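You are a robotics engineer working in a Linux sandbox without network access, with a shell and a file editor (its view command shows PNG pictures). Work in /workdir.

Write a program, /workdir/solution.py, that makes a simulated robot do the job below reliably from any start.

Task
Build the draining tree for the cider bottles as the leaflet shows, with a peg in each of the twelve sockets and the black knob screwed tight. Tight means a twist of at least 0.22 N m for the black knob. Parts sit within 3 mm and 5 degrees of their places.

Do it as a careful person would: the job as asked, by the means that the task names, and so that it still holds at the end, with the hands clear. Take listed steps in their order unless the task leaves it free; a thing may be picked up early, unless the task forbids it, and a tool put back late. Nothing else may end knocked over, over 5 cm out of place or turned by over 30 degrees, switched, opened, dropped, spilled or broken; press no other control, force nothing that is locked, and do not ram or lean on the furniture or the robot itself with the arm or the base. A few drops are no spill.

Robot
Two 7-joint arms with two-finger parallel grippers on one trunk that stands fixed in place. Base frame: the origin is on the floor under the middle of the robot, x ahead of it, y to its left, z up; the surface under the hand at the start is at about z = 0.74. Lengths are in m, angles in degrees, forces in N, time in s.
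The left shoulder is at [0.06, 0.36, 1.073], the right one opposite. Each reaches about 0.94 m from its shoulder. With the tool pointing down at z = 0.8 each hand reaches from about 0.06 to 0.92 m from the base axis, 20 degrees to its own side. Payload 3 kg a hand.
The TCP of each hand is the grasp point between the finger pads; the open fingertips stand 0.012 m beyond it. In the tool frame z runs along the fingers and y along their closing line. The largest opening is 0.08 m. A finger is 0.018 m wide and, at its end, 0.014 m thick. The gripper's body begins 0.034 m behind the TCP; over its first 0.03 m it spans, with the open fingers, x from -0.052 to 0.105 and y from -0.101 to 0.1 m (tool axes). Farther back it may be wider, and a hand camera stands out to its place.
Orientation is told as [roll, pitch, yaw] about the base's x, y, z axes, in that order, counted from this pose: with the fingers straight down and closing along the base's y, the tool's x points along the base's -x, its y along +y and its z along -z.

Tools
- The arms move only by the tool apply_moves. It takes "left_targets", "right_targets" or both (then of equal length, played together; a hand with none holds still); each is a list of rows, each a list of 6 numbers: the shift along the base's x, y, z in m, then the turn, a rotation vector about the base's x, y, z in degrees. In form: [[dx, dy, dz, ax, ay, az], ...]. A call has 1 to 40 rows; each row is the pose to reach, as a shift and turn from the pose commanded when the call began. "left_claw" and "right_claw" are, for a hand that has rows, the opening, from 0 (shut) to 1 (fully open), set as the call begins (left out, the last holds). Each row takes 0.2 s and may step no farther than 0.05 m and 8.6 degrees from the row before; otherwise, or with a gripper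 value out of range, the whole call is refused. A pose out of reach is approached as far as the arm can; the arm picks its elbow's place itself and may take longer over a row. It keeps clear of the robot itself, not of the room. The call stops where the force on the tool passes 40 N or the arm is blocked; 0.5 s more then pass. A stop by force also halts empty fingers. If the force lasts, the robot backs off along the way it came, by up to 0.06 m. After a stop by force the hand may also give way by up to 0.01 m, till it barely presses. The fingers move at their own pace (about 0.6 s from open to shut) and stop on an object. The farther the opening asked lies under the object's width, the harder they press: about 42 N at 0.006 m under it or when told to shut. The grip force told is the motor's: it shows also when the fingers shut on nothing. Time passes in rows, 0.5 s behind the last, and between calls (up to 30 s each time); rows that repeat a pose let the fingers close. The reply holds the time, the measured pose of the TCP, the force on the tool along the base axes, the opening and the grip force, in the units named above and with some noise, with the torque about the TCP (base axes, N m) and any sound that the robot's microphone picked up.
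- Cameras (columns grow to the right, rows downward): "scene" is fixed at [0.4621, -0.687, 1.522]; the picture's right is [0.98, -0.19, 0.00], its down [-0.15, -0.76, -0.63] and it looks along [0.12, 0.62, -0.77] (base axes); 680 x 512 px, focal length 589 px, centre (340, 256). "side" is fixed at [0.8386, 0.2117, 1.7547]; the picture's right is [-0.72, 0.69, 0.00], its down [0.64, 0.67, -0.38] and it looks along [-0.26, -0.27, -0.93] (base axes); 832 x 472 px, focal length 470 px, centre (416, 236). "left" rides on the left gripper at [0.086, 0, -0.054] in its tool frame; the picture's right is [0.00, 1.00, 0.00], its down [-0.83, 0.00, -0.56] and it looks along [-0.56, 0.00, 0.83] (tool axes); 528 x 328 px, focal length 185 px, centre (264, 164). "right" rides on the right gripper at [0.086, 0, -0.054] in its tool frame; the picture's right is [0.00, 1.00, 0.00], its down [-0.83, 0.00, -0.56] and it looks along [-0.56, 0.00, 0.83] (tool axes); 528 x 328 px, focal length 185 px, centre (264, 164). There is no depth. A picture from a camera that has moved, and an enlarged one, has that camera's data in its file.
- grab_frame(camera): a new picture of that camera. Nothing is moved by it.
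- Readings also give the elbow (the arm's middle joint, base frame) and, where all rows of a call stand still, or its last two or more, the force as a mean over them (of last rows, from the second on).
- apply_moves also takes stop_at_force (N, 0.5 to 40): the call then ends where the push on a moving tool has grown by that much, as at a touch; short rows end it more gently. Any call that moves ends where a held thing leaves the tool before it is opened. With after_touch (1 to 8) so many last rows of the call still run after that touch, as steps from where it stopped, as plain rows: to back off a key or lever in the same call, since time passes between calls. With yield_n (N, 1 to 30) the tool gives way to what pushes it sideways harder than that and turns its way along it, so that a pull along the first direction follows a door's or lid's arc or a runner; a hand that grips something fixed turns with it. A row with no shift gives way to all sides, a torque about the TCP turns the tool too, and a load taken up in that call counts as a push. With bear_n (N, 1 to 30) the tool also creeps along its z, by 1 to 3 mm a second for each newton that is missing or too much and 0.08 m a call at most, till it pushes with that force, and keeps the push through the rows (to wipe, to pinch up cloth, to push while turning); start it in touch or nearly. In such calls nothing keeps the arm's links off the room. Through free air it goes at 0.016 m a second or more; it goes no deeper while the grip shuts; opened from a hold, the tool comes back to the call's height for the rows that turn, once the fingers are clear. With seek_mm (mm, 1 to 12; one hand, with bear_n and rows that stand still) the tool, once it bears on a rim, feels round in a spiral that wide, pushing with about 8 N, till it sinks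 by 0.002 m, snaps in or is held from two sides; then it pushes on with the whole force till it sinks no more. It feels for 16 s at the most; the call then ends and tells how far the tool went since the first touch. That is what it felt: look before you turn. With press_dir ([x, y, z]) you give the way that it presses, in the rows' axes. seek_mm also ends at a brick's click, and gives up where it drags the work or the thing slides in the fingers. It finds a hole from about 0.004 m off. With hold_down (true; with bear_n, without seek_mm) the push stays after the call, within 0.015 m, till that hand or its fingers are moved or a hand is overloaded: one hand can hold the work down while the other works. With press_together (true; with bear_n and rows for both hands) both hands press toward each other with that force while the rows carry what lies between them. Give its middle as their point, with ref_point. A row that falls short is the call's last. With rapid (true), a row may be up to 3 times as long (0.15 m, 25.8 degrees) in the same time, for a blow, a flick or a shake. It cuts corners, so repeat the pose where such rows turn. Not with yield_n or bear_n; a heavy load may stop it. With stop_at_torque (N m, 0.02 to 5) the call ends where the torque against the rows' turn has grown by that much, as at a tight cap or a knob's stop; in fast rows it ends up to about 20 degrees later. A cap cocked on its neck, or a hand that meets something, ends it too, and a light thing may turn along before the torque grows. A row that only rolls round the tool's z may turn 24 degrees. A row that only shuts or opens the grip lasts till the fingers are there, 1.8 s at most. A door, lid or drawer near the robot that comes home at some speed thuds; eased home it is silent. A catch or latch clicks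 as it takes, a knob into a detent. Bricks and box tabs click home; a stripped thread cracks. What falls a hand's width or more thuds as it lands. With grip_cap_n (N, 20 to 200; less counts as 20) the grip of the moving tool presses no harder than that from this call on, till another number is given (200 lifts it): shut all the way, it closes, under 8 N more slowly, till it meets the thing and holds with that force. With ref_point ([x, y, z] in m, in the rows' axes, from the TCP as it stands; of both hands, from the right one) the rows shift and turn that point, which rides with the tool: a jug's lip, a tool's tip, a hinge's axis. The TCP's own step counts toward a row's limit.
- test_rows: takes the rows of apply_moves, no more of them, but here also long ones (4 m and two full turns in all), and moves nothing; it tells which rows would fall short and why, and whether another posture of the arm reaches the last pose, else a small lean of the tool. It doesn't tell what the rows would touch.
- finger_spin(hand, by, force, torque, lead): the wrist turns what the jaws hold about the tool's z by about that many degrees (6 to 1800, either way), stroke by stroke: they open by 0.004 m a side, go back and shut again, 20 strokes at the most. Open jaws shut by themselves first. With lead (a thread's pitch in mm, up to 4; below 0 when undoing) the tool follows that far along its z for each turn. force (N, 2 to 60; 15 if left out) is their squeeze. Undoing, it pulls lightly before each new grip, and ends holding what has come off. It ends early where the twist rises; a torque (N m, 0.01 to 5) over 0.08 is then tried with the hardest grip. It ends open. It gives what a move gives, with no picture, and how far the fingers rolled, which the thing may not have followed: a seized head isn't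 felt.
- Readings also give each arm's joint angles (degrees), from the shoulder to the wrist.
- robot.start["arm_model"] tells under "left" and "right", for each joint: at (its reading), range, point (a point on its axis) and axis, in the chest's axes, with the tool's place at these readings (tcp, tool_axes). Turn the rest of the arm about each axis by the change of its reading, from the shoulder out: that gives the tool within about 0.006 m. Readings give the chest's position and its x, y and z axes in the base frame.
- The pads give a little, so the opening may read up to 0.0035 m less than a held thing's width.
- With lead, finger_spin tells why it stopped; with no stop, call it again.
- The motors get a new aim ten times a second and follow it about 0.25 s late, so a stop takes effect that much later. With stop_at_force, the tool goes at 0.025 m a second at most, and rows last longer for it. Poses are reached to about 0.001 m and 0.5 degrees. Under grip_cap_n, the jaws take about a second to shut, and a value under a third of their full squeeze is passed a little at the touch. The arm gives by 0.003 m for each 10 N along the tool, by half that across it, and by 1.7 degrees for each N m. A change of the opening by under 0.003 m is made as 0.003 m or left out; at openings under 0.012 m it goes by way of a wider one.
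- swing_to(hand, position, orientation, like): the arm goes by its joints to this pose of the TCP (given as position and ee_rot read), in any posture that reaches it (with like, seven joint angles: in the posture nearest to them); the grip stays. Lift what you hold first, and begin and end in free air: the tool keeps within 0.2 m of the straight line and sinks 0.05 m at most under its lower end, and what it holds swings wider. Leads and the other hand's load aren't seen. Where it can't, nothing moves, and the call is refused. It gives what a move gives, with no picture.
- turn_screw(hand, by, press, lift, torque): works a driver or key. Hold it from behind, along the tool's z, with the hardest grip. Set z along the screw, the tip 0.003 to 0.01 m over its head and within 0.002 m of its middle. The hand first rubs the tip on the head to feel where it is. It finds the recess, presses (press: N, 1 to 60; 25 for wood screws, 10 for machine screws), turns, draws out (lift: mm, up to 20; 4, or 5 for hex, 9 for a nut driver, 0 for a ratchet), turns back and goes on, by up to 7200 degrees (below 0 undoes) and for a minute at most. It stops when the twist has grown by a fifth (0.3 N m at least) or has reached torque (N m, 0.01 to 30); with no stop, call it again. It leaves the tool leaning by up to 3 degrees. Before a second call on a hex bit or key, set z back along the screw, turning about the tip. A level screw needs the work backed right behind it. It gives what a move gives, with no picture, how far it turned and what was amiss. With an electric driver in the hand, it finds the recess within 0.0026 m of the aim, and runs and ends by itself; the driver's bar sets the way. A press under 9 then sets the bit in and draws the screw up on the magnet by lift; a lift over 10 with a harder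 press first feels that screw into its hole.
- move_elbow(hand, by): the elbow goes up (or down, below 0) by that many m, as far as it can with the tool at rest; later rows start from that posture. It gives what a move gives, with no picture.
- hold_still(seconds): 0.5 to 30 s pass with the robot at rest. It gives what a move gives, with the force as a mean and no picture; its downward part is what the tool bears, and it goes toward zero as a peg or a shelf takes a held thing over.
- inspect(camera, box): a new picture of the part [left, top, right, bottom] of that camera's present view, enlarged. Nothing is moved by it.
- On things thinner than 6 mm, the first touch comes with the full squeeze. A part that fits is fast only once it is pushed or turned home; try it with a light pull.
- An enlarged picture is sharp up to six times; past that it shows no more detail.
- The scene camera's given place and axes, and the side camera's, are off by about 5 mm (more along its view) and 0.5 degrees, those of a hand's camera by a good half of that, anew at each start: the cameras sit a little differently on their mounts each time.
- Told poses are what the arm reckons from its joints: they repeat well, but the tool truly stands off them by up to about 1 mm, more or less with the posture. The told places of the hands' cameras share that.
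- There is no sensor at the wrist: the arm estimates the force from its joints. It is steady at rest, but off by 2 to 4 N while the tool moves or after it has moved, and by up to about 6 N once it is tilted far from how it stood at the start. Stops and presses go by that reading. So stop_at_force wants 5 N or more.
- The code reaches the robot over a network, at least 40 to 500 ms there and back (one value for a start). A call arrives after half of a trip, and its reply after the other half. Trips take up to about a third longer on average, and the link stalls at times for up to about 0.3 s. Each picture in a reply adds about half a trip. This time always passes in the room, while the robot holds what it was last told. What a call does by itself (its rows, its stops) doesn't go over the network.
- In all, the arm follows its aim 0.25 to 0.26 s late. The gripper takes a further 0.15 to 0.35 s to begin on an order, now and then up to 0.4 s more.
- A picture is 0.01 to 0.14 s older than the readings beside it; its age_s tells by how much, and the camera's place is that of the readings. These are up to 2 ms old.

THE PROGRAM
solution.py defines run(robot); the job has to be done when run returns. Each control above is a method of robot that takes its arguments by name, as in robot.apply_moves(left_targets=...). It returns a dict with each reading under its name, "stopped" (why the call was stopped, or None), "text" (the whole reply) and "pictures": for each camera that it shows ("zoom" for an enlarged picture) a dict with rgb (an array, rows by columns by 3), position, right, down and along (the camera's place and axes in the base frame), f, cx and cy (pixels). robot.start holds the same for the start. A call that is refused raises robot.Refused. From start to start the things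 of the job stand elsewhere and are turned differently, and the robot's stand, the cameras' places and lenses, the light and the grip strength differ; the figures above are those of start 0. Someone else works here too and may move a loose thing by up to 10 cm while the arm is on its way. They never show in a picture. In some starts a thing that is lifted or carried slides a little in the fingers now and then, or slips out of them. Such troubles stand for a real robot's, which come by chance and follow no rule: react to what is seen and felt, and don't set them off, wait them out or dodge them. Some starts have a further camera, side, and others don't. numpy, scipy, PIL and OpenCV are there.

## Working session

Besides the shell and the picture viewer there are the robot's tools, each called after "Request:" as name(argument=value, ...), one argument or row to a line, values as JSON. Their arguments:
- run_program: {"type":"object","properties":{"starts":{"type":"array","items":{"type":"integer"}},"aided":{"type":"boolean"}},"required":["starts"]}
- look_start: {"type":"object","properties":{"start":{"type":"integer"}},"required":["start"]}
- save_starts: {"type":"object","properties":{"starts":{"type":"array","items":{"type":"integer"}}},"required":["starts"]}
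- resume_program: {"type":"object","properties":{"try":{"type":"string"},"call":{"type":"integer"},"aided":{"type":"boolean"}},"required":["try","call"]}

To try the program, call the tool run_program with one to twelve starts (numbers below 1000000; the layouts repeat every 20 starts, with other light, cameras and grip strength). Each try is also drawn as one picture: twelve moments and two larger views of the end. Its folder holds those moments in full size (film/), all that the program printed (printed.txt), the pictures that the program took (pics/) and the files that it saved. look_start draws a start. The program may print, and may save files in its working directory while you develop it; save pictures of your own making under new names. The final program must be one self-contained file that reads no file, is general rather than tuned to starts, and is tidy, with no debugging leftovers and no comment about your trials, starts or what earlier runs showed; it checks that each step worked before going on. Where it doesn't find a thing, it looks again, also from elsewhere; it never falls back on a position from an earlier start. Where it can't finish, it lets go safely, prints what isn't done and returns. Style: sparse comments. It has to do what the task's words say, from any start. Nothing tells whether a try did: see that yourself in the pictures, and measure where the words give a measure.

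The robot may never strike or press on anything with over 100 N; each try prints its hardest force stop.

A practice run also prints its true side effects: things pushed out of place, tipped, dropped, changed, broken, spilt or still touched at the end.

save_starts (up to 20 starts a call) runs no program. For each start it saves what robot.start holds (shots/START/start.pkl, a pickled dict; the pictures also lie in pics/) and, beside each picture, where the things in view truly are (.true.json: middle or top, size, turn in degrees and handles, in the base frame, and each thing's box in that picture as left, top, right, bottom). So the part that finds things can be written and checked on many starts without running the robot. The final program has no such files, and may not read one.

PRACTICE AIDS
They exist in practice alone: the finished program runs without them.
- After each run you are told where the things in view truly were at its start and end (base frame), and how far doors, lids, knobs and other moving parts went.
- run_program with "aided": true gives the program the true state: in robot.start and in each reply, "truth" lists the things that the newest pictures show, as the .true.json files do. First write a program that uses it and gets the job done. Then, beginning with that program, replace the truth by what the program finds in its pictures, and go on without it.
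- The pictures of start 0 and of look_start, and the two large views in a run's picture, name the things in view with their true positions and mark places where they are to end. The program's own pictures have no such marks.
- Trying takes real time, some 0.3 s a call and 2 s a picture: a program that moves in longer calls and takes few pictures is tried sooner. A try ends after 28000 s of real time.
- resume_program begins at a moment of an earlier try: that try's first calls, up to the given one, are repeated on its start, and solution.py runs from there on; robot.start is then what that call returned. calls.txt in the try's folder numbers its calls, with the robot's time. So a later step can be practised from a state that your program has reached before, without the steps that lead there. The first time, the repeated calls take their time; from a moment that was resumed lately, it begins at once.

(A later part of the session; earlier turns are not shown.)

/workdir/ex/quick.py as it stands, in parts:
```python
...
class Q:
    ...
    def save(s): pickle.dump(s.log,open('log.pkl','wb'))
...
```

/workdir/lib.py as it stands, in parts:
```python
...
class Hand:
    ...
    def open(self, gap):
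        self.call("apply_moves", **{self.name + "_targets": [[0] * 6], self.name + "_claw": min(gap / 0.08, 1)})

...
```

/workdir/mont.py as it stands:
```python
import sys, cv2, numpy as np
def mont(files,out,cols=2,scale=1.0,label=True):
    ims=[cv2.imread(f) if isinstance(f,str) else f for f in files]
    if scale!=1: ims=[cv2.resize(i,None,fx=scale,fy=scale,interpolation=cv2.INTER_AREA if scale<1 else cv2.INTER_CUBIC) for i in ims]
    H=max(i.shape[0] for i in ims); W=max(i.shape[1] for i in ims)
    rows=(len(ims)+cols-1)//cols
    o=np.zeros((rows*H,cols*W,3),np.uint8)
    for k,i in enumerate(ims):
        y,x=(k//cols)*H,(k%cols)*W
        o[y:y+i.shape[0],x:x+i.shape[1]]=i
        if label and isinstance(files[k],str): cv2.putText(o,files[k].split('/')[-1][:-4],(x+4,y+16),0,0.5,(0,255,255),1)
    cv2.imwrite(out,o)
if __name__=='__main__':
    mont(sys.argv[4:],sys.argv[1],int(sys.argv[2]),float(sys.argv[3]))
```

Request:
run_program(
  starts=[13,14,15,16,17,18,19,1,3,4],
  aided=true,
)

```text
start 13: the program ran to its end; ended at 862 s after 439 calls; force stops 0; side effects: none; picture: runs/027_start13/film.png
truly, at the start (base frame, m): enamel drip dish middle [0.49, 0.119, 0.856], turned -84.0 degrees; six-socket hub middle [0.601, 0.361, 0.773], turned -170.0 degrees; tree peg middle [0.416, 0.472, 0.799], turned -59.0 degrees; tree peg middle [0.441, 0.431, 0.799], turned -59.0 degrees; tree peg middle [0.466, 0.39, 0.799], turned -59.0 degrees; tree peg middle [0.458, 0.497, 0.799], turned -59.0 degrees; tree peg middle [0.482, 0.456, 0.799], turned -59.0 degrees; tree peg middle [0.507, 0.414, 0.799], turned -59.0 degrees; six-socket hub middle [0.329, -0.066, 0.773], turned 179.0 degrees; tree peg middle [0.433, -0.077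, 0.799], turned -99.0 degrees; tree peg middle [0.426, -0.125, 0.799], turned -99.0 degrees; tree peg middle [0.419, -0.172, 0.799], turned -99.0 degrees; tree peg middle [0.481, -0.085, 0.799], turned -99.0 degrees; tree peg middle [0.473, -0.132, 0.799], turned -99.0 degrees; tree peg middle [0.466, -0.18, 0.799], turned -99.0 degrees; blue spacer middle [0.619, 0.453, 0.762], turned -31.0 degrees
truly, at the end (base frame, m): enamel drip dish middle [0.49, 0.119, 0.856], turned -84.0 degrees; six-socket hub middle [0.491, 0.119, 0.803], turned -149.0 degrees; tree peg middle [0.438, 0.119, 0.935], turned -101.0 degrees; tree peg middle [0.463, 0.164, 0.935], turned -55.0 degrees; tree peg middle [0.515, 0.166, 0.935], turned -15.0 degrees; tree peg middle [0.542, 0.121, 0.935], turned -73.0 degrees; tree peg middle [0.49, 0.171, 0.824], turned 3.0 degrees; tree peg middle [0.537, 0.093, 0.824], turned -33.0 degrees; six-socket hub middle [0.49, 0.12, 0.914], turned -179.0 degrees; tree peg middle [0.465, 0.073, 0.935], turned -139.0 degrees; tree peg middle [0.445, 0.144, 0.824], turned -34.0 degrees; tree peg middle [0.517, 0.075, 0.935], turned -62.0 degrees; tree peg middle [0.492, 0.066, 0.824], turned -107.0 degrees; tree peg middle [0.446, 0.092, 0.824], turned 169.0 degrees; tree peg middle [0.536, 0.146, 0.824], turned -57.0 degrees; blue spacer middle [0.49, 0.119, 0.858], turned -91.0 degrees
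the washer has slipped out of the fingers; trying again
the knob has slipped out of the fingers; trying again

start 14: the program ran to its end; ended at 481 s after 300 calls; force stops 0; side effects: none; picture: runs/027_start14/film.png
truly, at the start (base frame, m): enamel drip dish middle [0.562, 0.185, 0.856], turned -92.0 degrees; six-socket hub middle [0.758, 0.161, 0.773], turned 48.0 degrees; tree peg middle [0.541, 0.431, 0.799], turned -51.0 degrees; tree peg middle [0.571, 0.393, 0.799], turned -51.0 degrees; tree peg middle [0.601, 0.356, 0.799], turned -51.0 degrees; tree peg middle [0.579, 0.461, 0.799], turned -51.0 degrees; tree peg middle [0.609, 0.423, 0.799], turned -51.0 degrees; tree peg middle [0.639, 0.385, 0.799], turned -51.0 degrees; six-socket hub middle [0.747, -0.03, 0.773], turned -112.0 degrees; tree peg middle [0.499, -0.007, 0.799], turned -111.0 degrees; tree peg middle [0.481, -0.052, 0.799], turned -111.0 degrees; tree peg middle [0.464, -0.097, 0.799], turned -111.0 degrees; tree peg middle [0.543, -0.024, 0.799], turned -111.0 degrees; tree peg middle [0.526, -0.069, 0.799], turned -111.0 degrees; tree peg middle [0.509, -0.114, 0.799], turned -111.0 degrees; blue spacer middle [0.733, 0.553, 0.762], turned 51.0 degrees
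truly, at the end (base frame, m): enamel drip dish middle [0.504, 0.228, 0.856], turned -91.0 degrees; six-socket hub middle [0.503, 0.229, 0.803], turned 38.0 degrees; tree peg middle [0.542, 0.431, 0.799], turned -51.0 degrees; tree peg middle [0.572, 0.393, 0.799], turned -51.0 degrees; tree peg middle [0.602, 0.356, 0.799], turned -51.0 degrees; tree peg middle [0.579, 0.461, 0.799], turned -51.0 degrees; tree peg middle [0.552, 0.209, 0.824], turned -41.0 degrees; tree peg middle [0.51, 0.177, 0.824], turned -127.0 degrees; six-socket hub middle [0.503, 0.229, 0.914], turned -117.0 degrees; tree peg middle [0.498, -0.008, 0.799], turned -111.0 degrees; tree peg middle [0.481, -0.053, 0.799], turned -111.0 degrees; tree peg middle [0.454, 0.248, 0.824], turned -10.0 degrees; tree peg middle [0.496, 0.281, 0.824], turned 6.0 degrees; tree peg middle [0.462, 0.197, 0.824], turned -68.0 degrees; tree peg middle [0.544, 0.261, 0.824], turned 48.0 degrees; blue spacer middle [0.503, 0.228, 0.858], turned 24.0 degrees
the hub has slipped out of the fingers; trying again
the knob has slipped out of the fingers; trying again
no hand can take a knob; trying again
no hand can take a knob; trying again
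no hand can take a knob; trying again
no hand can take a knob; trying again
no hand can take a knob; trying again
no hand can take a knob; trying again
Stopped: no knob could be put in. Not done: the knob, the upper pegs.

start 15: the program ran to its end; ended at 743 s after 407 calls; force stops 0; side effects: none; picture: runs/027_start15/film.png
truly, at the start (base frame, m): enamel drip dish middle [0.527, 0.006, 0.856], turned 39.0 degrees; six-socket hub middle [0.605, 0.236, 0.773], turned 69.0 degrees; tree peg middle [0.452, 0.347, 0.799], turned -102.0 degrees; tree peg middle [0.442, 0.3, 0.799], turned -102.0 degrees; tree peg middle [0.432, 0.254, 0.799], turned -102.0 degrees; tree peg middle [0.499, 0.337, 0.799], turned -102.0 degrees; tree peg middle [0.489, 0.29, 0.799], turned -102.0 degrees; tree peg middle [0.479, 0.243, 0.799], turned -102.0 degrees; six-socket hub middle [0.573, -0.46, 0.773], turned 152.0 degrees; tree peg middle [0.46, -0.262, 0.799], turned -69.0 degrees; tree peg middle [0.477, -0.307, 0.799], turned -69.0 degrees; tree peg middle [0.494, -0.351, 0.799], turned -69.0 degrees; tree peg middle [0.505, -0.245, 0.799], turned -69.0 degrees; tree peg middle [0.522, -0.289, 0.799], turned -69.0 degrees; tree peg middle [0.539, -0.334, 0.799], turned -69.0 degrees; blue spacer middle [0.651, 0.366, 0.762], turned -78.0 degrees
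truly, at the end (base frame, m): enamel drip dish middle [0.527, 0.006, 0.856], turned 39.0 degrees; six-socket hub middle [0.528, 0.006, 0.803], turned 88.0 degrees; tree peg middle [0.474, 0.008, 0.935], turned -45.0 degrees; tree peg middle [0.554, 0.051, 0.935], turned -80.0 degrees; tree peg middle [0.579, 0.004, 0.935], turned -135.0 degrees; tree peg middle [0.574, 0.031, 0.824], turned -64.0 degrees; tree peg middle [0.482, -0.019, 0.824], turned 118.0 degrees; tree peg middle [0.484, 0.034, 0.824], turned 168.0 degrees; six-socket hub middle [0.527, 0.006, 0.914], turned 178.0 degrees; tree peg middle [0.499, -0.039, 0.935], turned -71.0 degrees; tree peg middle [0.529, 0.058, 0.824], turned -25.0 degrees; tree peg middle [0.572, -0.022, 0.824], turned 29.0 degrees; tree peg middle [0.527, -0.047, 0.824], turned -80.0 degrees; tree peg middle [0.502, 0.052, 0.935], turned 5.0 degrees; tree peg middle [0.552, -0.04, 0.935], turned -90.0 degrees; blue spacer middle [0.528, 0.005, 0.858], turned -93.0 degrees
the hub has slipped out of the fingers; trying again
the peg has slipped out of the fingers; trying again

start 16: the program ran to its end; ended at 1054 s after 509 calls; force stops 0; side effects: none; picture: runs/027_start16/film.png
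truly, at the start (base frame, m): enamel drip dish middle [0.568, 0.127, 0.856], turned -94.0 degrees; six-socket hub middle [0.714, 0.343, 0.773], turned -92.0 degrees; tree peg middle [0.571, 0.423, 0.799], turned -98.0 degrees; tree peg middle [0.564, 0.376, 0.799], turned -98.0 degrees; tree peg middle [0.557, 0.328, 0.799], turned -98.0 degrees; tree peg middle [0.618, 0.416, 0.799], turned -98.0 degrees; tree peg middle [0.611, 0.369, 0.799], turned -98.0 degrees; tree peg middle [0.604, 0.321, 0.799], turned -98.0 degrees; six-socket hub middle [0.605, -0.059, 0.773], turned 105.0 degrees; tree peg middle [0.388, -0.071, 0.799], turned -87.0 degrees; tree peg middle [0.391, -0.119, 0.799], turned -87.0 degrees; tree peg middle [0.393, -0.167, 0.799], turned -87.0 degrees; tree peg middle [0.436, -0.069, 0.799], turned -87.0 degrees; tree peg middle [0.438, -0.117, 0.799], turned -87.0 degrees; tree peg middle [0.441, -0.165, 0.799], turned -87.0 degrees; blue spacer middle [0.621, 0.516, 0.762], turned 170.0 degrees
truly, at the end (base frame, m): enamel drip dish middle [0.568, 0.127, 0.856], turned -94.0 degrees; six-socket hub middle [0.568, 0.128, 0.914], turned -121.0 degrees; tree peg middle [0.567, 0.075, 0.824], turned -74.0 degrees; tree peg middle [0.522, 0.102, 0.824], turned 121.0 degrees; tree peg middle [0.614, 0.153, 0.824], turned -84.0 degrees; tree peg middle [0.515, 0.129, 0.935], turned 91.0 degrees; tree peg middle [0.595, 0.173, 0.935], turned -57.0 degrees; tree peg middle [0.62, 0.127, 0.935], turned 111.0 degrees; six-socket hub middle [0.568, 0.127, 0.803], turned 89.0 degrees; tree peg middle [0.593, 0.082, 0.935], turned -80.0 degrees; tree peg middle [0.541, 0.083, 0.935], turned -68.0 degrees; tree peg middle [0.543, 0.174, 0.935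], turned 54.0 degrees; tree peg middle [0.613, 0.1, 0.824], turned -11.0 degrees; tree peg middle [0.523, 0.154, 0.824], turned 10.0 degrees; tree peg middle [0.569, 0.18, 0.824], turned 53.0 degrees; blue spacer middle [0.568, 0.127, 0.858], turned 155.0 degrees
the peg has missed its place; trying again
the knob has slipped out of the fingers; trying again
the peg has slipped out of the fingers; trying again
the fingers met something on their way to the peg; trying again
the fingers didn't shut on the peg; trying again

start 17: the program ran to its end; ended at 2586 s after 1439 calls; force stops 0; side effects: none; picture: runs/027_start17/film.png
truly, at the start (base frame, m): enamel drip dish middle [0.621, 0.054, 0.856], turned 78.0 degrees; six-socket hub middle [0.344, 0.196, 0.773], turned 44.0 degrees; tree peg middle [0.537, 0.403, 0.799], turned -88.0 degrees; tree peg middle [0.539, 0.355, 0.799], turned -88.0 degrees; tree peg middle [0.541, 0.307, 0.799], turned -88.0 degrees; tree peg middle [0.585, 0.405, 0.799], turned -88.0 degrees; tree peg middle [0.587, 0.357, 0.799], turned -88.0 degrees; tree peg middle [0.589, 0.309, 0.799], turned -88.0 degrees; six-socket hub middle [0.645, -0.311, 0.773], turned -158.0 degrees; tree peg middle [0.377, -0.095, 0.799], turned -95.0 degrees; tree peg middle [0.373, -0.143, 0.799], turned -95.0 degrees; tree peg middle [0.369, -0.191, 0.799], turned -95.0 degrees; tree peg middle [0.425, -0.1, 0.799], turned -95.0 degrees; tree peg middle [0.421, -0.147, 0.799], turned -95.0 degrees; tree peg middle [0.416, -0.195, 0.799], turned -95.0 degrees; blue spacer middle [0.415, 0.317, 0.762], turned -28.0 degrees
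truly, at the end (base frame, m): enamel drip dish middle [0.621, 0.055, 0.856], turned 78.0 degrees; six-socket hub middle [0.622, 0.055, 0.803], turned 90.0 degrees; tree peg middle [0.668, 0.08, 0.824], turned -131.0 degrees; tree peg middle [0.667, 0.028, 0.824], turned -50.0 degrees; tree peg middle [0.751, -0.001, 0.759], turned -68.0 degrees; tree peg middle [0.585, 0.405, 0.799], turned -88.0 degrees; tree peg middle [0.577, 0.081, 0.824], turned 54.0 degrees; tree peg middle [0.589, 0.309, 0.799], turned -88.0 degrees; six-socket hub middle [0.621, 0.054, 0.869], turned -118.0 degrees; tree peg middle [0.377, -0.095, 0.799], turned -95.0 degrees; tree peg middle [0.373, -0.143, 0.799], turned -95.0 degrees; tree peg middle [0.369, -0.191, 0.799], turned -95.0 degrees; tree peg middle [0.577, 0.028, 0.824], turned -111.0 degrees; tree peg middle [0.622, 0.107, 0.824], turned 41.0 degrees; tree peg middle [0.621, 0.002, 0.824], turned -127.0 degrees; blue spacer middle [0.601, 0.11, 0.77], turned -65.0 degrees
the peg has slipped out of the fingers; trying again
the fingers met something on their way to the peg; trying again
the fingers met something on their way to the peg; trying again
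the fingers met something on their way to the peg; trying again
the spacer has slipped out of the fingers; trying again
Stopped: no hub could be put in. Not done: the upper hub, the washer, the knob, the upper pegs.

start 18: the program ran to its end; ended at 425 s after 249 calls; force stops 0; side effects: none; picture: runs/027_start18/film.png
truly, at the start (base frame, m): enamel drip dish middle [0.441, 0.064, 0.856], turned 94.0 degrees; six-socket hub middle [0.633, 0.466, 0.773], turned -127.0 degrees; tree peg middle [0.442, 0.346, 0.799], turned -102.0 degrees; tree peg middle [0.433, 0.299, 0.799], turned -102.0 degrees; tree peg middle [0.423, 0.252, 0.799], turned -102.0 degrees; tree peg middle [0.489, 0.336, 0.799], turned -102.0 degrees; tree peg middle [0.48, 0.289, 0.799], turned -102.0 degrees; tree peg middle [0.47, 0.242, 0.799], turned -102.0 degrees; six-socket hub middle [0.667, 0.004, 0.773], turned -56.0 degrees; tree peg middle [0.444, -0.139, 0.799], turned -81.0 degrees; tree peg middle [0.451, -0.187, 0.799], turned -81.0 degrees; tree peg middle [0.459, -0.234, 0.799], turned -81.0 degrees; tree peg middle [0.491, -0.132, 0.799], turned -81.0 degrees; tree peg middle [0.499, -0.179, 0.799], turned -81.0 degrees; tree peg middle [0.506, -0.227, 0.799], turned -81.0 degrees; blue spacer middle [0.419, 0.471, 0.762], turned 148.0 degrees
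truly, at the end (base frame, m): enamel drip dish middle [0.441, 0.064, 0.856], turned 94.0 degrees; six-socket hub middle [0.441, 0.065, 0.914], turned 175.0 degrees; tree peg middle [0.442, 0.346, 0.799], turned -102.0 degrees; tree peg middle [0.485, 0.035, 0.824], turned -174.0 degrees; tree peg middle [0.423, 0.252, 0.799], turned -102.0 degrees; tree peg middle [0.489, 0.336, 0.799], turned -102.0 degrees; tree peg middle [0.489, 0.086, 0.824], turned -163.0 degrees; tree peg middle [0.437, 0.012, 0.824], turned 102.0 degrees; six-socket hub middle [0.442, 0.064, 0.803], turned -35.0 degrees; tree peg middle [0.444, -0.139, 0.799], turned -81.0 degrees; tree peg middle [0.451, -0.187, 0.799], turned -81.0 degrees; tree peg middle [0.459, -0.234, 0.799], turned -81.0 degrees; tree peg middle [0.394, 0.042, 0.824], turned 153.0 degrees; tree peg middle [0.399, 0.095, 0.824], turned 31.0 degrees; tree peg middle [0.447, 0.116, 0.824], turned -114.0 degrees; blue spacer middle [0.441, 0.065, 0.859], turned 103.0 degrees
the washer has slipped out of the fingers; trying again
no hand can take a washer; trying again
no hand can take a washer; trying again
no hand can take a washer; trying again
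no hand can take a washer; trying again
no hand can take a washer; trying again
no hand can take a washer; trying again
Stopped: no washer could be put in. Not done: the washer, the knob, the upper pegs.

start 19: the program ran to its end; ended at 763 s after 399 calls; force stops 0; side effects: none; picture: runs/027_start19/film.png
truly, at the start (base frame, m): enamel drip dish middle [0.473, 0.097, 0.856], turned -106.0 degrees; six-socket hub middle [0.636, 0.324, 0.773], turned 134.0 degrees; tree peg middle [0.422, 0.422, 0.799], turned -104.0 degrees; tree peg middle [0.411, 0.376, 0.799], turned -104.0 degrees; tree peg middle [0.399, 0.329, 0.799], turned -104.0 degrees; tree peg middle [0.469, 0.411, 0.799], turned -104.0 degrees; tree peg middle [0.457, 0.364, 0.799], turned -104.0 degrees; tree peg middle [0.446, 0.318, 0.799], turned -104.0 degrees; six-socket hub middle [0.576, -0.121, 0.773], turned -103.0 degrees; tree peg middle [0.351, -0.117, 0.799], turned -115.0 degrees; tree peg middle [0.331, -0.161, 0.799], turned -115.0 degrees; tree peg middle [0.31, -0.204, 0.799], turned -115.0 degrees; tree peg middle [0.395, -0.137, 0.799], turned -115.0 degrees; tree peg middle [0.374, -0.181, 0.799], turned -115.0 degrees; tree peg middle [0.354, -0.224, 0.799], turned -115.0 degrees; blue spacer middle [0.667, 0.485, 0.762], turned 110.0 degrees
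truly, at the end (base frame, m): enamel drip dish middle [0.473, 0.097, 0.856], turned -106.0 degrees; six-socket hub middle [0.474, 0.098, 0.803], turned 89.0 degrees; tree peg middle [0.421, 0.099, 0.935], turned -115.0 degrees; tree peg middle [0.526, 0.096, 0.935], turned -133.0 degrees; tree peg middle [0.428, 0.073, 0.824], turned -38.0 degrees; tree peg middle [0.52, 0.123, 0.824], turned -79.0 degrees; tree peg middle [0.449, 0.144, 0.935], turned -128.0 degrees; tree peg middle [0.429, 0.125, 0.824], turned -121.0 degrees; six-socket hub middle [0.474, 0.098, 0.914], turned -121.0 degrees; tree peg middle [0.501, 0.142, 0.935], turned -48.0 degrees; tree peg middle [0.499, 0.052, 0.935], turned -129.0 degrees; tree peg middle [0.447, 0.053, 0.935], turned -86.0 degrees; tree peg middle [0.519, 0.071, 0.824], turned -51.0 degrees; tree peg middle [0.473, 0.045, 0.824], turned -140.0 degrees; tree peg middle [0.475, 0.15, 0.824], turned 1.0 degrees; blue spacer middle [0.473, 0.097, 0.858], turned 48.0 degrees
the hub has slipped out of the fingers; trying again
the knob has slipped out of the fingers; trying again

start 1: the program ran to its end; ended at 392 s after 220 calls; force stops 0; side effects: none; picture: runs/027_start1/film.png
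truly, at the start (base frame, m): enamel drip dish middle [0.5, 0.054, 0.856], turned -117.0 degrees; six-socket hub middle [0.703, 0.317, 0.773], turned -53.0 degrees; tree peg middle [0.532, 0.372, 0.799], turned -92.0 degrees; tree peg middle [0.531, 0.324, 0.799], turned -92.0 degrees; tree peg middle [0.529, 0.276, 0.799], turned -92.0 degrees; tree peg middle [0.58, 0.37, 0.799], turned -92.0 degrees; tree peg middle [0.579, 0.322, 0.799], turned -92.0 degrees; tree peg middle [0.577, 0.274, 0.799], turned -92.0 degrees; six-socket hub middle [0.662, -0.205, 0.773], turned -22.0 degrees; tree peg middle [0.487, -0.204, 0.799], turned -89.0 degrees; tree peg middle [0.487, -0.252, 0.799], turned -89.0 degrees; tree peg middle [0.488, -0.3, 0.799], turned -89.0 degrees; tree peg middle [0.535, -0.203, 0.799], turned -89.0 degrees; tree peg middle [0.535, -0.251, 0.799], turned -89.0 degrees; tree peg middle [0.536, -0.299, 0.799], turned -89.0 degrees; blue spacer middle [0.359, 0.238, 0.762], turned 32.0 degrees
truly, at the end (base frame, m): enamel drip dish middle [0.5, 0.054, 0.856], turned -117.0 degrees; six-socket hub middle [0.5, 0.053, 0.803], turned -88.0 degrees; tree peg middle [0.532, 0.372, 0.799], turned -92.0 degrees; tree peg middle [0.546, 0.028, 0.824], turned -40.0 degrees; tree peg middle [0.455, 0.025, 0.824], turned 123.0 degrees; tree peg middle [0.498, 0.105, 0.824], turned -121.0 degrees; tree peg middle [0.579, 0.322, 0.799], turned -92.0 degrees; tree peg middle [0.577, 0.274, 0.799], turned -92.0 degrees; six-socket hub middle [0.662, -0.205, 0.773], turned -22.0 degrees; tree peg middle [0.487, -0.204, 0.799], turned -89.0 degrees; tree peg middle [0.487, -0.252, 0.799], turned -89.0 degrees; tree peg middle [0.488, -0.3, 0.799],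 turned -89.0 degrees; tree peg middle [0.501, 0.001, 0.824], turned -100.0 degrees; tree peg middle [0.544, 0.081, 0.824], turned -43.0 degrees; tree peg middle [0.454, 0.078, 0.824], turned 1.0 degrees; blue spacer middle [0.451, 0.094, 0.76], turned -81.0 degrees
the spacer has slipped out of the fingers; trying again
no hand can take a spacer; trying again
no hand can take a spacer; trying again
no hand can take a spacer; trying again
no hand can take a spacer; trying again
no hand can take a spacer; trying again
no hand can take a spacer; trying again
Stopped: no spacer could be put in. Not done: the spacer, the upper hub, the washer, the knob, the upper pegs.

start 3: the program ran to its end; ended at 877 s after 408 calls; force stops 0; side effects: none; picture: runs/027_start3/film.png
truly, at the start (base frame, m): enamel drip dish middle [0.562, 0.131, 0.856], turned -10.0 degrees; six-socket hub middle [0.542, 0.391, 0.773], turned 77.0 degrees; tree peg middle [0.304, 0.397, 0.799], turned -75.0 degrees; tree peg middle [0.316, 0.351, 0.799], turned -75.0 degrees; tree peg middle [0.329, 0.304, 0.799], turned -75.0 degrees; tree peg middle [0.351, 0.409, 0.799], turned -75.0 degrees; tree peg middle [0.363, 0.363, 0.799], turned -75.0 degrees; tree peg middle [0.375, 0.317, 0.799], turned -75.0 degrees; six-socket hub middle [0.543, -0.308, 0.773], turned -115.0 degrees; tree peg middle [0.406, -0.045, 0.799], turned -125.0 degrees; tree peg middle [0.378, -0.084, 0.799], turned -125.0 degrees; tree peg middle [0.35, -0.123, 0.799], turned -125.0 degrees; tree peg middle [0.445, -0.072, 0.799], turned -125.0 degrees; tree peg middle [0.417, -0.111, 0.799], turned -125.0 degrees; tree peg middle [0.389, -0.151, 0.799], turned -125.0 degrees; blue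 spacer middle [0.694, 0.308, 0.762], turned 50.0 degrees
truly, at the end (base frame, m): enamel drip dish middle [0.562, 0.131, 0.856], turned -10.0 degrees; six-socket hub middle [0.563, 0.131, 0.803], turned -144.0 degrees; tree peg middle [0.51, 0.127, 0.935], turned -40.0 degrees; tree peg middle [0.533, 0.174, 0.935], turned -110.0 degrees; tree peg middle [0.585, 0.178, 0.935], turned 152.0 degrees; tree peg middle [0.54, 0.084, 0.935], turned 163.0 degrees; tree peg middle [0.592, 0.087, 0.935], turned -91.0 degrees; tree peg middle [0.515, 0.153, 0.824], turned -36.0 degrees; six-socket hub middle [0.563, 0.131, 0.914], turned -56.0 degrees; tree peg middle [0.569, 0.079, 0.824], turned -132.0 degrees; tree peg middle [0.521, 0.1, 0.824], turned 168.0 degrees; tree peg middle [0.615, 0.135, 0.935], turned -75.0 degrees; tree peg middle [0.611, 0.11, 0.824], turned -57.0 degrees; tree peg middle [0.558, 0.183, 0.824], turned 30.0 degrees; tree peg middle [0.605, 0.162, 0.824], turned -77.0 degrees; blue spacer middle [0.563, 0.13, 0.858], turned 50.0 degrees
the hub has slipped out of the fingers; trying again
the peg has slipped out of the fingers; trying again

start 4: the program ran to its end; ended at 752 s after 406 calls; force stops 0; side effects: none; picture: runs/027_start4/film.png
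truly, at the start (base frame, m): enamel drip dish middle [0.591, 0.009, 0.856], turned 117.0 degrees; six-socket hub middle [0.714, 0.313, 0.773], turned 34.0 degrees; tree peg middle [0.541, 0.357, 0.799], turned -119.0 degrees; tree peg middle [0.518, 0.315, 0.799], turned -119.0 degrees; tree peg middle [0.495, 0.272, 0.799], turned -119.0 degrees; tree peg middle [0.583, 0.334, 0.799], turned -119.0 degrees; tree peg middle [0.56, 0.292, 0.799], turned -119.0 degrees; tree peg middle [0.537, 0.249, 0.799], turned -119.0 degrees; six-socket hub middle [0.65, -0.35, 0.773], turned 133.0 degrees; tree peg middle [0.497, -0.219, 0.799], turned -103.0 degrees; tree peg middle [0.486, -0.266, 0.799], turned -103.0 degrees; tree peg middle [0.475, -0.312, 0.799], turned -103.0 degrees; tree peg middle [0.544, -0.23, 0.799], turned -103.0 degrees; tree peg middle [0.533, -0.276, 0.799], turned -103.0 degrees; tree peg middle [0.522, -0.323, 0.799], turned -103.0 degrees; blue spacer middle [0.346, 0.2, 0.762], turned 34.0 degrees
truly, at the end (base frame, m): enamel drip dish middle [0.591, 0.009, 0.856], turned 117.0 degrees; six-socket hub middle [0.592, 0.009, 0.803], turned -33.0 degrees; tree peg middle [0.639, 0.033, 0.824], turned 140.0 degrees; tree peg middle [0.595, 0.062, 0.824], turned -105.0 degrees; tree peg middle [0.643, 0.006, 0.935], turned -130.0 degrees; tree peg middle [0.619, 0.053, 0.935], turned -81.0 degrees; tree peg middle [0.545, -0.015, 0.824], turned -150.0 degrees; tree peg middle [0.562, -0.034, 0.935], turned -131.0 degrees; six-socket hub middle [0.591, 0.009, 0.914], turned 177.0 degrees; tree peg middle [0.567, 0.056, 0.935], turned -27.0 degrees; tree peg middle [0.538, 0.012, 0.935], turned -24.0 degrees; tree peg middle [0.614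, -0.038, 0.935], turned -130.0 degrees; tree peg middle [0.589, -0.043, 0.824], turned -113.0 degrees; tree peg middle [0.548, 0.038, 0.824], turned 113.0 degrees; tree peg middle [0.636, -0.02, 0.824], turned -123.0 degrees; blue spacer middle [0.591, 0.009, 0.858], turned -12.0 degrees
the hub has slipped out of the fingers; trying again
the peg has slipped out of the fingers; trying again
```

```bash
cd /workdir && for n in 14 18 1 17 16; do echo == $n; grep -E 'DROP|\] recover|plan ASKEW|TROUBLE|REFUSED|set_down|SLID|MOVED|CRASH|\] thread' runs/027_start$n/log.txt | grep -v 'no hand can\|bring: TROUBLE the .* slipped' | sed 's/  */ /g; s/ q\[.*//; s/cpu.*//' | cut -c1-140 | head -24; done
```

```text
== 14
[88|58] thread hub 30.4 truth[-0.4 -0.7 0. ] dyaw -0.6 
[262|185] thread spacer 33.1 truth[ 2. -0.6 -0. ] dyaw 0.1 
[278|195] DROP hub at [ 649. 121.4 1038.1] lean 0
[299|211] recover hub found L0 at[830.1 196.9 773. ] truth[ 0.1 -0.1 0. ] dyaw 0.1 
[326|227] thread hub 37.5 truth[ 0.4 -1.6 -0. ] dyaw 0.5 62.4 truth[ 0.3 -0.8 0. ] dyaw 0.4 
[355|245] thread washer 37.5 truth[ 0.4 -1.6 -0. ] dyaw 0.5 62.4 truth[ 0.3 -0.7 0. ] dyaw 0.4 
[369|256] DROP knob at [638. 117.2 991.6] lean 0
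[402|277] recover knob found L70 at[494.2 150.4 765.2] 
[470|298] install: TROUBLE no knob could be put in
== 18
[71|49] thread hub 24.5 truth[0.2 0.3 0. ] dyaw 0.5 
[246|175] thread spacer 24.3 truth[-1.1 0.2 0. ] dyaw -0.7 
[270|192] thread hub 24.3 truth[-1.1 1.3 0. ] dyaw -0.7 54.5 truth[ 0.2 -0.9 0. ] dyaw -0.5 
[291|204] DROP washer at [583.7 -21.2 971.6] lean 1
[320|224] recover washer found L0 at[490.5 39.9 752.8] 
[411|247] install: TROUBLE no washer could be put in
== 1
[74|50] thread hub 30.0 truth[-0.9 -0.3 0. ] dyaw 0.0 
[232|168] DROP spacer at [ 471. 118.8 1022.1] lean 0
[274|196] recover spacer found L90 at[450.4 94.2 760.8] truth[-0.6 0.2 0.8] 
[375|218] install: TROUBLE no spacer could be put in
== 17
[78|50] thread hub 30.5 truth[-0.3 -0.6 0. ] dyaw -0.5 
[101|63] DROP peg at [690.8 67.5 961. ] lean 28
[127|78] recover peg found L74 at[749. -2.1 759. ] truth[ 0. -0.1 0. ] 
[127|78] plan ASKEW peg to hub right cost 5.64 tilt 75 lean 1 h 88 w 10 at[783.7 -42.2 744.3]
[148|88] pick: TROUBLE the fingers met something on their way to the peg
[163|99] recover peg found L74 at[749.2 -2.2 759. ] truth[ 0.2 -0.2 -0. ] 
[163|99] plan ASKEW peg to hub right cost 6.96 tilt 90 lean 21 h 100 w 10 at[783.9 -42.2 744.3]
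[177|106] pick: TROUBLE the fingers met something on their way to the peg
[193|117] recover peg found L75 at[750.7 -1.2 758.7] truth[ 0.7 -0.2 -0.3] 
[193|117] plan ASKEW peg to hub right cost 8.55 tilt 90 lean 15 h 100 w 10 at[785.2 -41.5 744.3]
[212|125] pick: TROUBLE the fingers met something on their way to the peg
[351|224] REFUSED swing_to it found no way there; nothing moved q [ 1.8 2.9 -1.4 129.3 0. 47.8 62.3] to [ 40.5 10. -2.1 130.5 130.9 -7.5 102
[410|259] DROP spacer at [ 569.8 160.3 1013.6] lean 0
[436|272] recover spacer found L0 at[621.4 54.8 858.5] truth[ 0.4 -0.2 2.5] 
[436|272] thread spacer 30.1 truth[ 0.1 -0.8 0. ] dyaw 0.1 
[806|481] recover hub LOST L0 at[621.2 54.5 914. ] 
[1175|680] recover hub LOST L0 at[621.2 54.5 914. ] 
[1513|864] recover hub LOST L0 at[621.2 54.5 914. ] 
[1864|1054] recover hub LOST L0 at[621.2 54.5 914. ] 
[2234|1243] recover hub LOST L0 at[621.2 54.5 914. ] 
[2581|1436] recover hub LOST L0 at[621.2 54.5 914. ] 
[2581|1436] install: TROUBLE no hub could be put in
== 16
[87|49] thread hub 30.2 truth[0. 0.3 0. ] dyaw -0.8 
[179|103] SLID peg [-0.4 0.2 30.2] [-0.1 -0.3 -0. ] n2 0.62 0.83
[181|105] SLID peg [-0.8 0.1 7.7] [-0. -1.1 -0. ] n2 0.61 0.67
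[190|111] advance: TROUBLE the peg has missed its place
[204|120] set_down 
[221|132] SLID peg [-0.5 0.1 16.2] [ 0.1 -0.5 0. ] n2 0.67 0.84
[281|162] recover peg found L90 at[560.4 -52.9 744.9] truth[-0.6 -0.9 -0.1] 
[281|162] plan ASKEW peg to hub left cost 4.29 tilt 90 lean 0 h 88 w 10 at[512.6 -80.1 745. ]
[458|262] thread spacer 29.1 truth[ 0.3 -2. 0. ] dyaw 0.1 
[486|279] thread hub 28.7 truth[ 1. -2.1 0. ] dyaw -0.3 58.8 truth[-0.1 -1. 0. ] dyaw -0.2 
[513|296] thread washer 28.7 truth[ 1. -2.4 0. ] dyaw -0.3 58.8 truth[-0.1 -1.3 0. ] dyaw -0.2 
[529|306] pick: TROUBLE the knob has slipped out of the fingers
[555|322] recover knob found L0 at[368.2 13.2 757. ] 
[762|342] thread knob 28.7 truth[ 0.6 -3.2 0. ] dyaw -0.3 58.8 truth[-0.5 -2.1 0. ] dyaw -0.2 
[778|353] DROP peg at [631.3 300.4 899.4] lean 4
[801|366] recover peg found L90 at[726.4 227.6 744.9] truth[ 0.4 -0.4 -0.1] 
[801|366] plan ASKEW peg to hub left cost 4.62 tilt 90 lean 0 h 88 w 10 at[778.4 209.7 745. ]
[967|465] pick: TROUBLE the fingers met something on their way to the peg
[980|474] pick: TROUBLE the fingers didn't shut on the peg
[1008|490] recover peg found L112 at[519.4 431.4 764.4] truth[0.4 0.4 0.4] 
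[1008|490] plan ASKEW peg to hub left cost 3.73 tilt 60 lean 8 h 88 w 10 at[565.9 410.5 785. ]
```

```bash
cd /workdir && grep -A12 'DROP spacer' runs/027_start17/log.txt | sed 's/  */ /g' | cut -c1-150; grep -B2 -A2 'met something' runs/027_start17/log.txt | sed 's/  */ /g; s/the force on the tool changed by as much as//' | cut -c1-150 | head -12; sed -n '/^\[17[0-9]|/,/^\[28[0-9]|/p' runs/027_start16/log.txt | sed 's/  */ /g; s/the force on the tool changed by as much as//' | cut -c1-130 | head -48;  sed -n '/^\[95[0-9]|/,/^\[99[0-9]|/p' runs/027_start16/log.txt | sed 's/  */ /g; s/the force on the tool changed by as much as//' | cut -c1-130 | tail -12
```

```text
[410|259] DROP spacer at [ 569.8 160.3 1013.6] lean 0
[414|261] bring: TROUBLE the spacer has slipped out of the fingers
[421|265] fit#68 measure_rod rod share 0.96 d[ 0.4 -0.2 0.3] r[-0.1 -0. -0. ] at[621.5 54.4 740.3] L0 truth[ 0.5 -0.4 0.3]
[436|272] fit#69 settle hub+ share 0.48 d[1.2 0.2 0. ] r[-0.1 -0. 0.7] at[622.1 54.2 770. ] L0 truth[ 0.1 -0.8 -0. ] dyaw 0.1
[436|272] fit#70 seated spacer share 0.51 d[ 0.5 -0.4 0.2] r[0.2 0.1 0. ] at[621.9 54.3 836.2] L0 truth[ 1. -0.6 2.7]
[436|272] recover spacer found L0 at[621.4 54.8 858.5] truth[ 0.4 -0.2 2.5] cpu 2.0
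[436|272] thread spacer 30.1 truth[ 0.1 -0.8 0. ] dyaw 0.1 cpu 5.0
[436|272] plan hub to dish right cost 1.99 tilt 0 lean 0 h 56 w 26 at[ 643.9 -312.1 740. ] q[ 5. 21. -0. 120. 0. 40. 88.] cpu 1.1
[444|278] fit#71 settle hub share 1.00 d[ 1.6 0.7 -0. ] r[ 0. -0. -0.] at[ 645.1 -312.4 740. ] L0 truth[ 0.1 -1.4 -0. ] dyaw -0.5
[446|280] grip gap 0.025
[452|284] fit#72 measure_hold hub share 0.92 d[-0. 0. -0.1] r[0. 0.1 0.2] at[621.3 55.9 996.6] L0 truth[ 1.3 0. -0.4] dyaw 0.1
[452|284] fit#73 measure_rod rod share 0.57 d[-0.2 -0.3 0. ] r[-0. 0. 0.] at[621.2 54.4 740. ] L0 truth[ 0.2 -0.5 0. ]
[452|284] bring last 4 q[37. 28. -0. 82. -0. 70. 82.] gap 0.025 cpu 0.5
[145|86] fit#23 locate peg share 0.95 d[ 0.3 -0.3 0.3] r[-0.2 0. 0. ] at[783.7 -41.7 744.1] L74 truth[-0.1 0.2 -0.2]
[145|87] right apply_moves stopped in row 3 (right hand): the arm was blocked (forearm on something ou p[732.8 22. 815.7] gap 0.019
[148|88] pick: TROUBLE the fingers met something on their way to the peg
[152|94] fit#24 settle block share 0.95 d[ 1.3 -0.6 -0. ] r[0. 0. 0.1] at[564.6 355. 740. ] L0
[152|94] fit#25 settle block share 0.93 d[ 0.1 -1.1 -0. ] r[ 0. -0. -0.] at[ 396.7 -144.6 740. ] L0
--
[173|104] fit#29 locate peg share 0.91 d[ 0.3 -0.3 0.5] r[-0. 0.1 -0. ] at[783.9 -41.7 744.2] L75 truth[ 0.1 0.3 -0.1]
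[173|105] right apply_moves stopped in row 5 (right hand): the arm was blocked (forearm on something ou p[726.3 25. 788.8] gap 0.019
[177|106] pick: TROUBLE the fingers met something on their way to the peg
[181|112] fit#30 settle block share 0.99 d[ 1.3 -0.5 -0. ] r[0. 0. 0.1] at[564.1 355.2 740. ] L0
[181|112] fit#31 settle block share 0.90 d[-0.3 -1.5 -0. ] r[ 0. -0. 0.1] at[ 396.7 -145.1 740. ] L0
--
[171|99] grip gap 0.0094
[179|103] fit#30 measure_hold peg share 0.83 d[ 0.7 0.4 -30.2] r[ 0.1 -0.3 -0. ] at[567.9 92.9 799.4] L35 truth[ -0.5 6.6 -12.4]
[179|103] SLID peg [-0.4 0.2 30.2] [-0.1 -0.3 -0. ] n2 0.62 0.83
[179|103] fit#31 settle hub share 0.94 d[ 0.1 -0.2 -0. ] r[-0. 0.1 0.1] at[566.5 126.3 770. ] L0 truth[-0.4 -0.6 -0. ] dyaw -0.3
[181|105] fit#32 measure_hold peg share 0.67 d[ 3. 0.2 -7.7] r[ 0. -1.1 0. ] at[565.9 77.8 816.5] L34
[181|105] SLID peg [-0.8 0.1 7.7] [-0. -1.1 -0. ] n2 0.61 0.67
[181|105] fit#33 settle hub share 0.92 d[-0.4 -0.4 -0. ] r[ 0. 0.1 -0. ] at[566.4 125.8 770. ] L0 truth[-0.5 -1.2 -0. ] dyaw -0.3
[183|107] fit#34 measure_hold peg share 0.68 d[-0.2 -0.1 -0. ] r[-0. 0.1 -0. ] at[566.1 75.9 824.3] L35
[183|107] fit#35 settle hub share 0.91 d[ 0.6 0.4 -0. ] r[0. 0. 0.1] at[566.8 126.4 770. ] L0 truth[-0.2 -0.6 -0. ] dyaw -0.2
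[183|107] bring last 0 q[ 43. 36. -0. 88. -26. 84. -52.] gap 0.0092 cpu 1.2
[189|110] feed left -11.6 F[-0.5, -0.2, -0.5] cpu 0.0
[190|111] advance: TROUBLE the peg has missed its place
[195|114] fit#36 measure_hold peg share 0.60 d[-1.4 -0.1 0.2] r[ 0. 0.5 -0. ] at[618.4 416.4 795.3] L0
[195|114] fit#37 settle block share 0.59 d[-1.4 -0.2 0. ] r[ 0. -0. -0.] at[586.5 362.1 740. ] L0
[195|114] bring last 0 q[ -6. 14. 0. 124. -2. 42. -87.] gap 0.0092 cpu 0.5
[198|117] left apply_moves stopped in row 5 (left hand):  w p[617.6 406.5 874.5] gap 0.0092
[201|117] feed left 4.5 F[-0.7, 0.8, 1.2] cpu 0.0
[204|120] fit#38 seated peg share 0.61 d[-0.2 0.5 0.1] r[ 0.3 -1. -0. ] at[616.9 405.9 744.1] L1
[204|120] set_down cpu 0.6
[204|120] plan peg to hub left cost 0.19 tilt 0 lean 0 h 88 w 10 at[569.9 413.1 744. ] q[ -6. 11. -0. 135. 0. 34. -75.] cpu 0.6
[209|125] fit#39 settle block share 0.67 d[ 0.4 1.1 -0. ] r[-0. 0. 0.1] at[587. 362.6 740. ] L0
[212|127] grip gap 0.0092
[221|132] fit#40 measure_hold peg share 0.84 d[ 1.4 -0.1 -16.2] r[-0.1 -0.5 -0. ] at[565.7 83.8 810.7] L35 truth[ -7.2 2.5 -17. ]
[221|132] SLID peg [-0.5 0.1 16.2] [ 0.1 -0.5 0. ] n2 0.67 0.84
[221|132] fit#41 settle hub share 0.90 d[-0.2 -0. -0. ] r[-0. 0. -0.1] at[566.6 126.3 770. ] L0 truth[-0.4 -1.7 -0. ] dyaw -0.3
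[223|134] fit#42 measure_hold peg share 0.84 d[0.1 0. 0.3] r[-0.1 -0.1 -0. ] at[566.2 76.1 824.9] L35 truth[ -6.8 3.5 -17.1]
[223|134] fit#43 settle hub share 0.86 d[ 0.3 0.2 -0. ] r[-0. 0. -0.2] at[566.8 126.6 770. ] L0 truth[-0.2 -1.4 -0. ] dyaw -0.5
[223|134] bring last 0 q[ 40. 36. 2. 91. -27. 80. -82.] gap 0.0092 cpu 1.2
[227|137] left apply_moves stopped in row 4 (left hand):  w p[566. 39.8 875.3] gap 0.0092
[229|137] feed left 13.0 F[-0.1, -0.3, -1.3] cpu 0.0
[232|140] fit#44 settle hub share 0.95 d[-0.3 -0.1 -0. ] r[-0.1 -0. 2.1] at[566.5 126.4 770. ] L0 truth[-0.5 -1.6 -0. ] dyaw -0.3
[232|140] fit#45 seated peg share 0.30 d[-0.1 -0. -0. ] r[-0.3 -0.3 -0. ] at[566.4 107.3 779.6] L35
[244|146] fit#46 settle hub share 0.65 d[0.8 0. 0. ] r[-0. 0.1 -0.3] at[567.2 126.8 770. ] L0 truth[ 0.3 -1.2 -0. ] dyaw -0.7
[244|146] fit#47 seated peg share 0.17 d[ 0.2 -0. 0.1] r[-0.5 1. 0. ] at[567. 107.5 779.6] L36
[259|152] fit#48 settle hub share 0.80 d[ 0.2 -0.2 0. ] r[0. 0. 0.6] at[567.4 126.7 770. ] L0 truth[ 0.5 -1.3 0. ] dyaw -0.0
[259|152] fit#49 seated peg share 0.19 d[0.1 0. 0.1] r[-1. 0.2 0. ] at[567.5 107.5 779.6] L35
[263|158] fit#50 settle block share 0.99 d[ 0.9 -0.6 -0. ] r[-0. 0.1 -0.8] at[587.7 369.5 740. ] L0
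[263|158] fit#51 settle block share 0.89 d[ 0. -1.2 0. ] r[ 0. -0. -0.1] at[ 415.8 -119.5 740. ] L0
[263|158] search peg 1 cpu 0.8 0.91[562 -54 745]L90 0.55[858 790 763]L107 0.47[ 501 -501 745]L90 0.46[304 570 761]L110
[263|158] fit#52 panorama peg share 0.91 d[0. 0. 0.] r[0. 0. 0.] at[513.9 -81.8 745. ] L90 truth[ 0.6 -2.4 -0.1]
[281|162] search peg 2 cpu 0.8 0.89[560 -54 745]L90 0.26[509 -72 747]L87 0.25[609 -5 745]L90 0.22[628 -35 745]L90
[952|457] fit#131 settle hub share 0.76 d[ 1.3 -0.4 -0. ] r[-0. 0. 0.4] at[568.3 127.1 881. ] L0 truth[ 0.3 -0.9 -0. ] dyaw -0.1
[952|457] fit#132 seated peg share 0.88 d[-0.2 -0.3 0.2] r[-1.6 -0. 0. ] at[558.2 110.9 890.9] L35 truth[2.1 0.2 0.9]
[952|457] plan peg to hub left cost 1.50 tilt 0 lean 0 h 88 w 10 at[610.9 415.2 744. ] q[ -5. 16. -1. 127. 0. 37. 47.] cpu 1.0
[962|463] fit#133 settle block share 0.96 d[ 0.5 -0.5 -0. ] r[-0. -0. 0.4] at[584.6 372.6 740. ] L0
[962|464] left apply_moves stopped in row 5 (left hand):  w p[613.9 418.1 845.1] gap 0.0244
[967|465] pick: TROUBLE the fingers met something on their way to the peg
[967|465] plan peg to hub left cost 1.87 tilt 0 lean 0 h 88 w 10 at[614.1 417.4 744. ] q[ -6. 17. 0. 126. -0. 37. 17.] cpu 1.0
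[972|470] fit#134 settle block share 0.92 d[-0.2 0.3 0. ] r[-0. 0. -0.2] at[584.2 372.4 740. ] L0
[976|472] grip gap 0.0
[980|474] pick: TROUBLE the fingers didn't shut on the peg
[989|480] fit#135 seated peg share 0.08 d[-0. 0.1 -0. ] r[-0.9 -0.3 0. ] at[613.8 417.1 744. ] L1
[993|486] fit#136 settle block share 0.85 d[-0.1 -0.5 -0. ] r[ 0. 0. -0.1] at[584.7 370.8 740. ] L0
```

```bash
cd /workdir && grep -h 'blocked' runs/0*/log.txt | sed 's/  */ /g' | cut -c1-150; grep -h 'plan ASKEW peg' runs/027_start17/log.txt | sed 's/  */ /g' | cut -c1-190; R=runs/027_start16; python3 mont.py v1.png 3 1 $R/fit030.jpg $R/fit032.jpg $R/fit036.jpg $R/fit038.jpg $R/fit040.jpg $R/fit045.jpg runs/027_start17/fit023.jpg runs/027_start17/fit029.jpg $R/fit133.jpg; python3 mont.py v2.png 1 1 runs/027_start17/fit070.jpg; python3 -c "
from PIL import Image
a=Image.open('v1.png');b=Image.open('v2.png');c=Image.new('RGB',(a.width,a.height+b.height));c.paste(a,(0,0));c.paste(b,(0,a.height));c.save('v1.png')"
```

```text
[145|87] right apply_moves stopped in row 3 (right hand): the arm was blocked (forearm on something ou p[732.8 22. 815.7] gap 0.019
[173|105] right apply_moves stopped in row 5 (right hand): the arm was blocked (forearm on something ou p[726.3 25. 788.8] gap 0.019
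[127|78] plan ASKEW peg to hub right cost 5.64 tilt 75 lean 1 h 88 w 10 at[783.7 -42.2 744.3] q[ 26. 53. 5. 63. -4. 64. -100.] cpu 2.9
[163|99] plan ASKEW peg to hub right cost 6.96 tilt 90 lean 21 h 100 w 10 at[783.9 -42.2 744.3] q[ 19. 43. 7. 87. 21. 42. -120.] cpu 3.1
[193|117] plan ASKEW peg to hub right cost 8.55 tilt 90 lean 15 h 100 w 10 at[785.2 -41.5 744.3] q[26. 57. 2. 57. 14. 70. 71.] cpu 3.1
```

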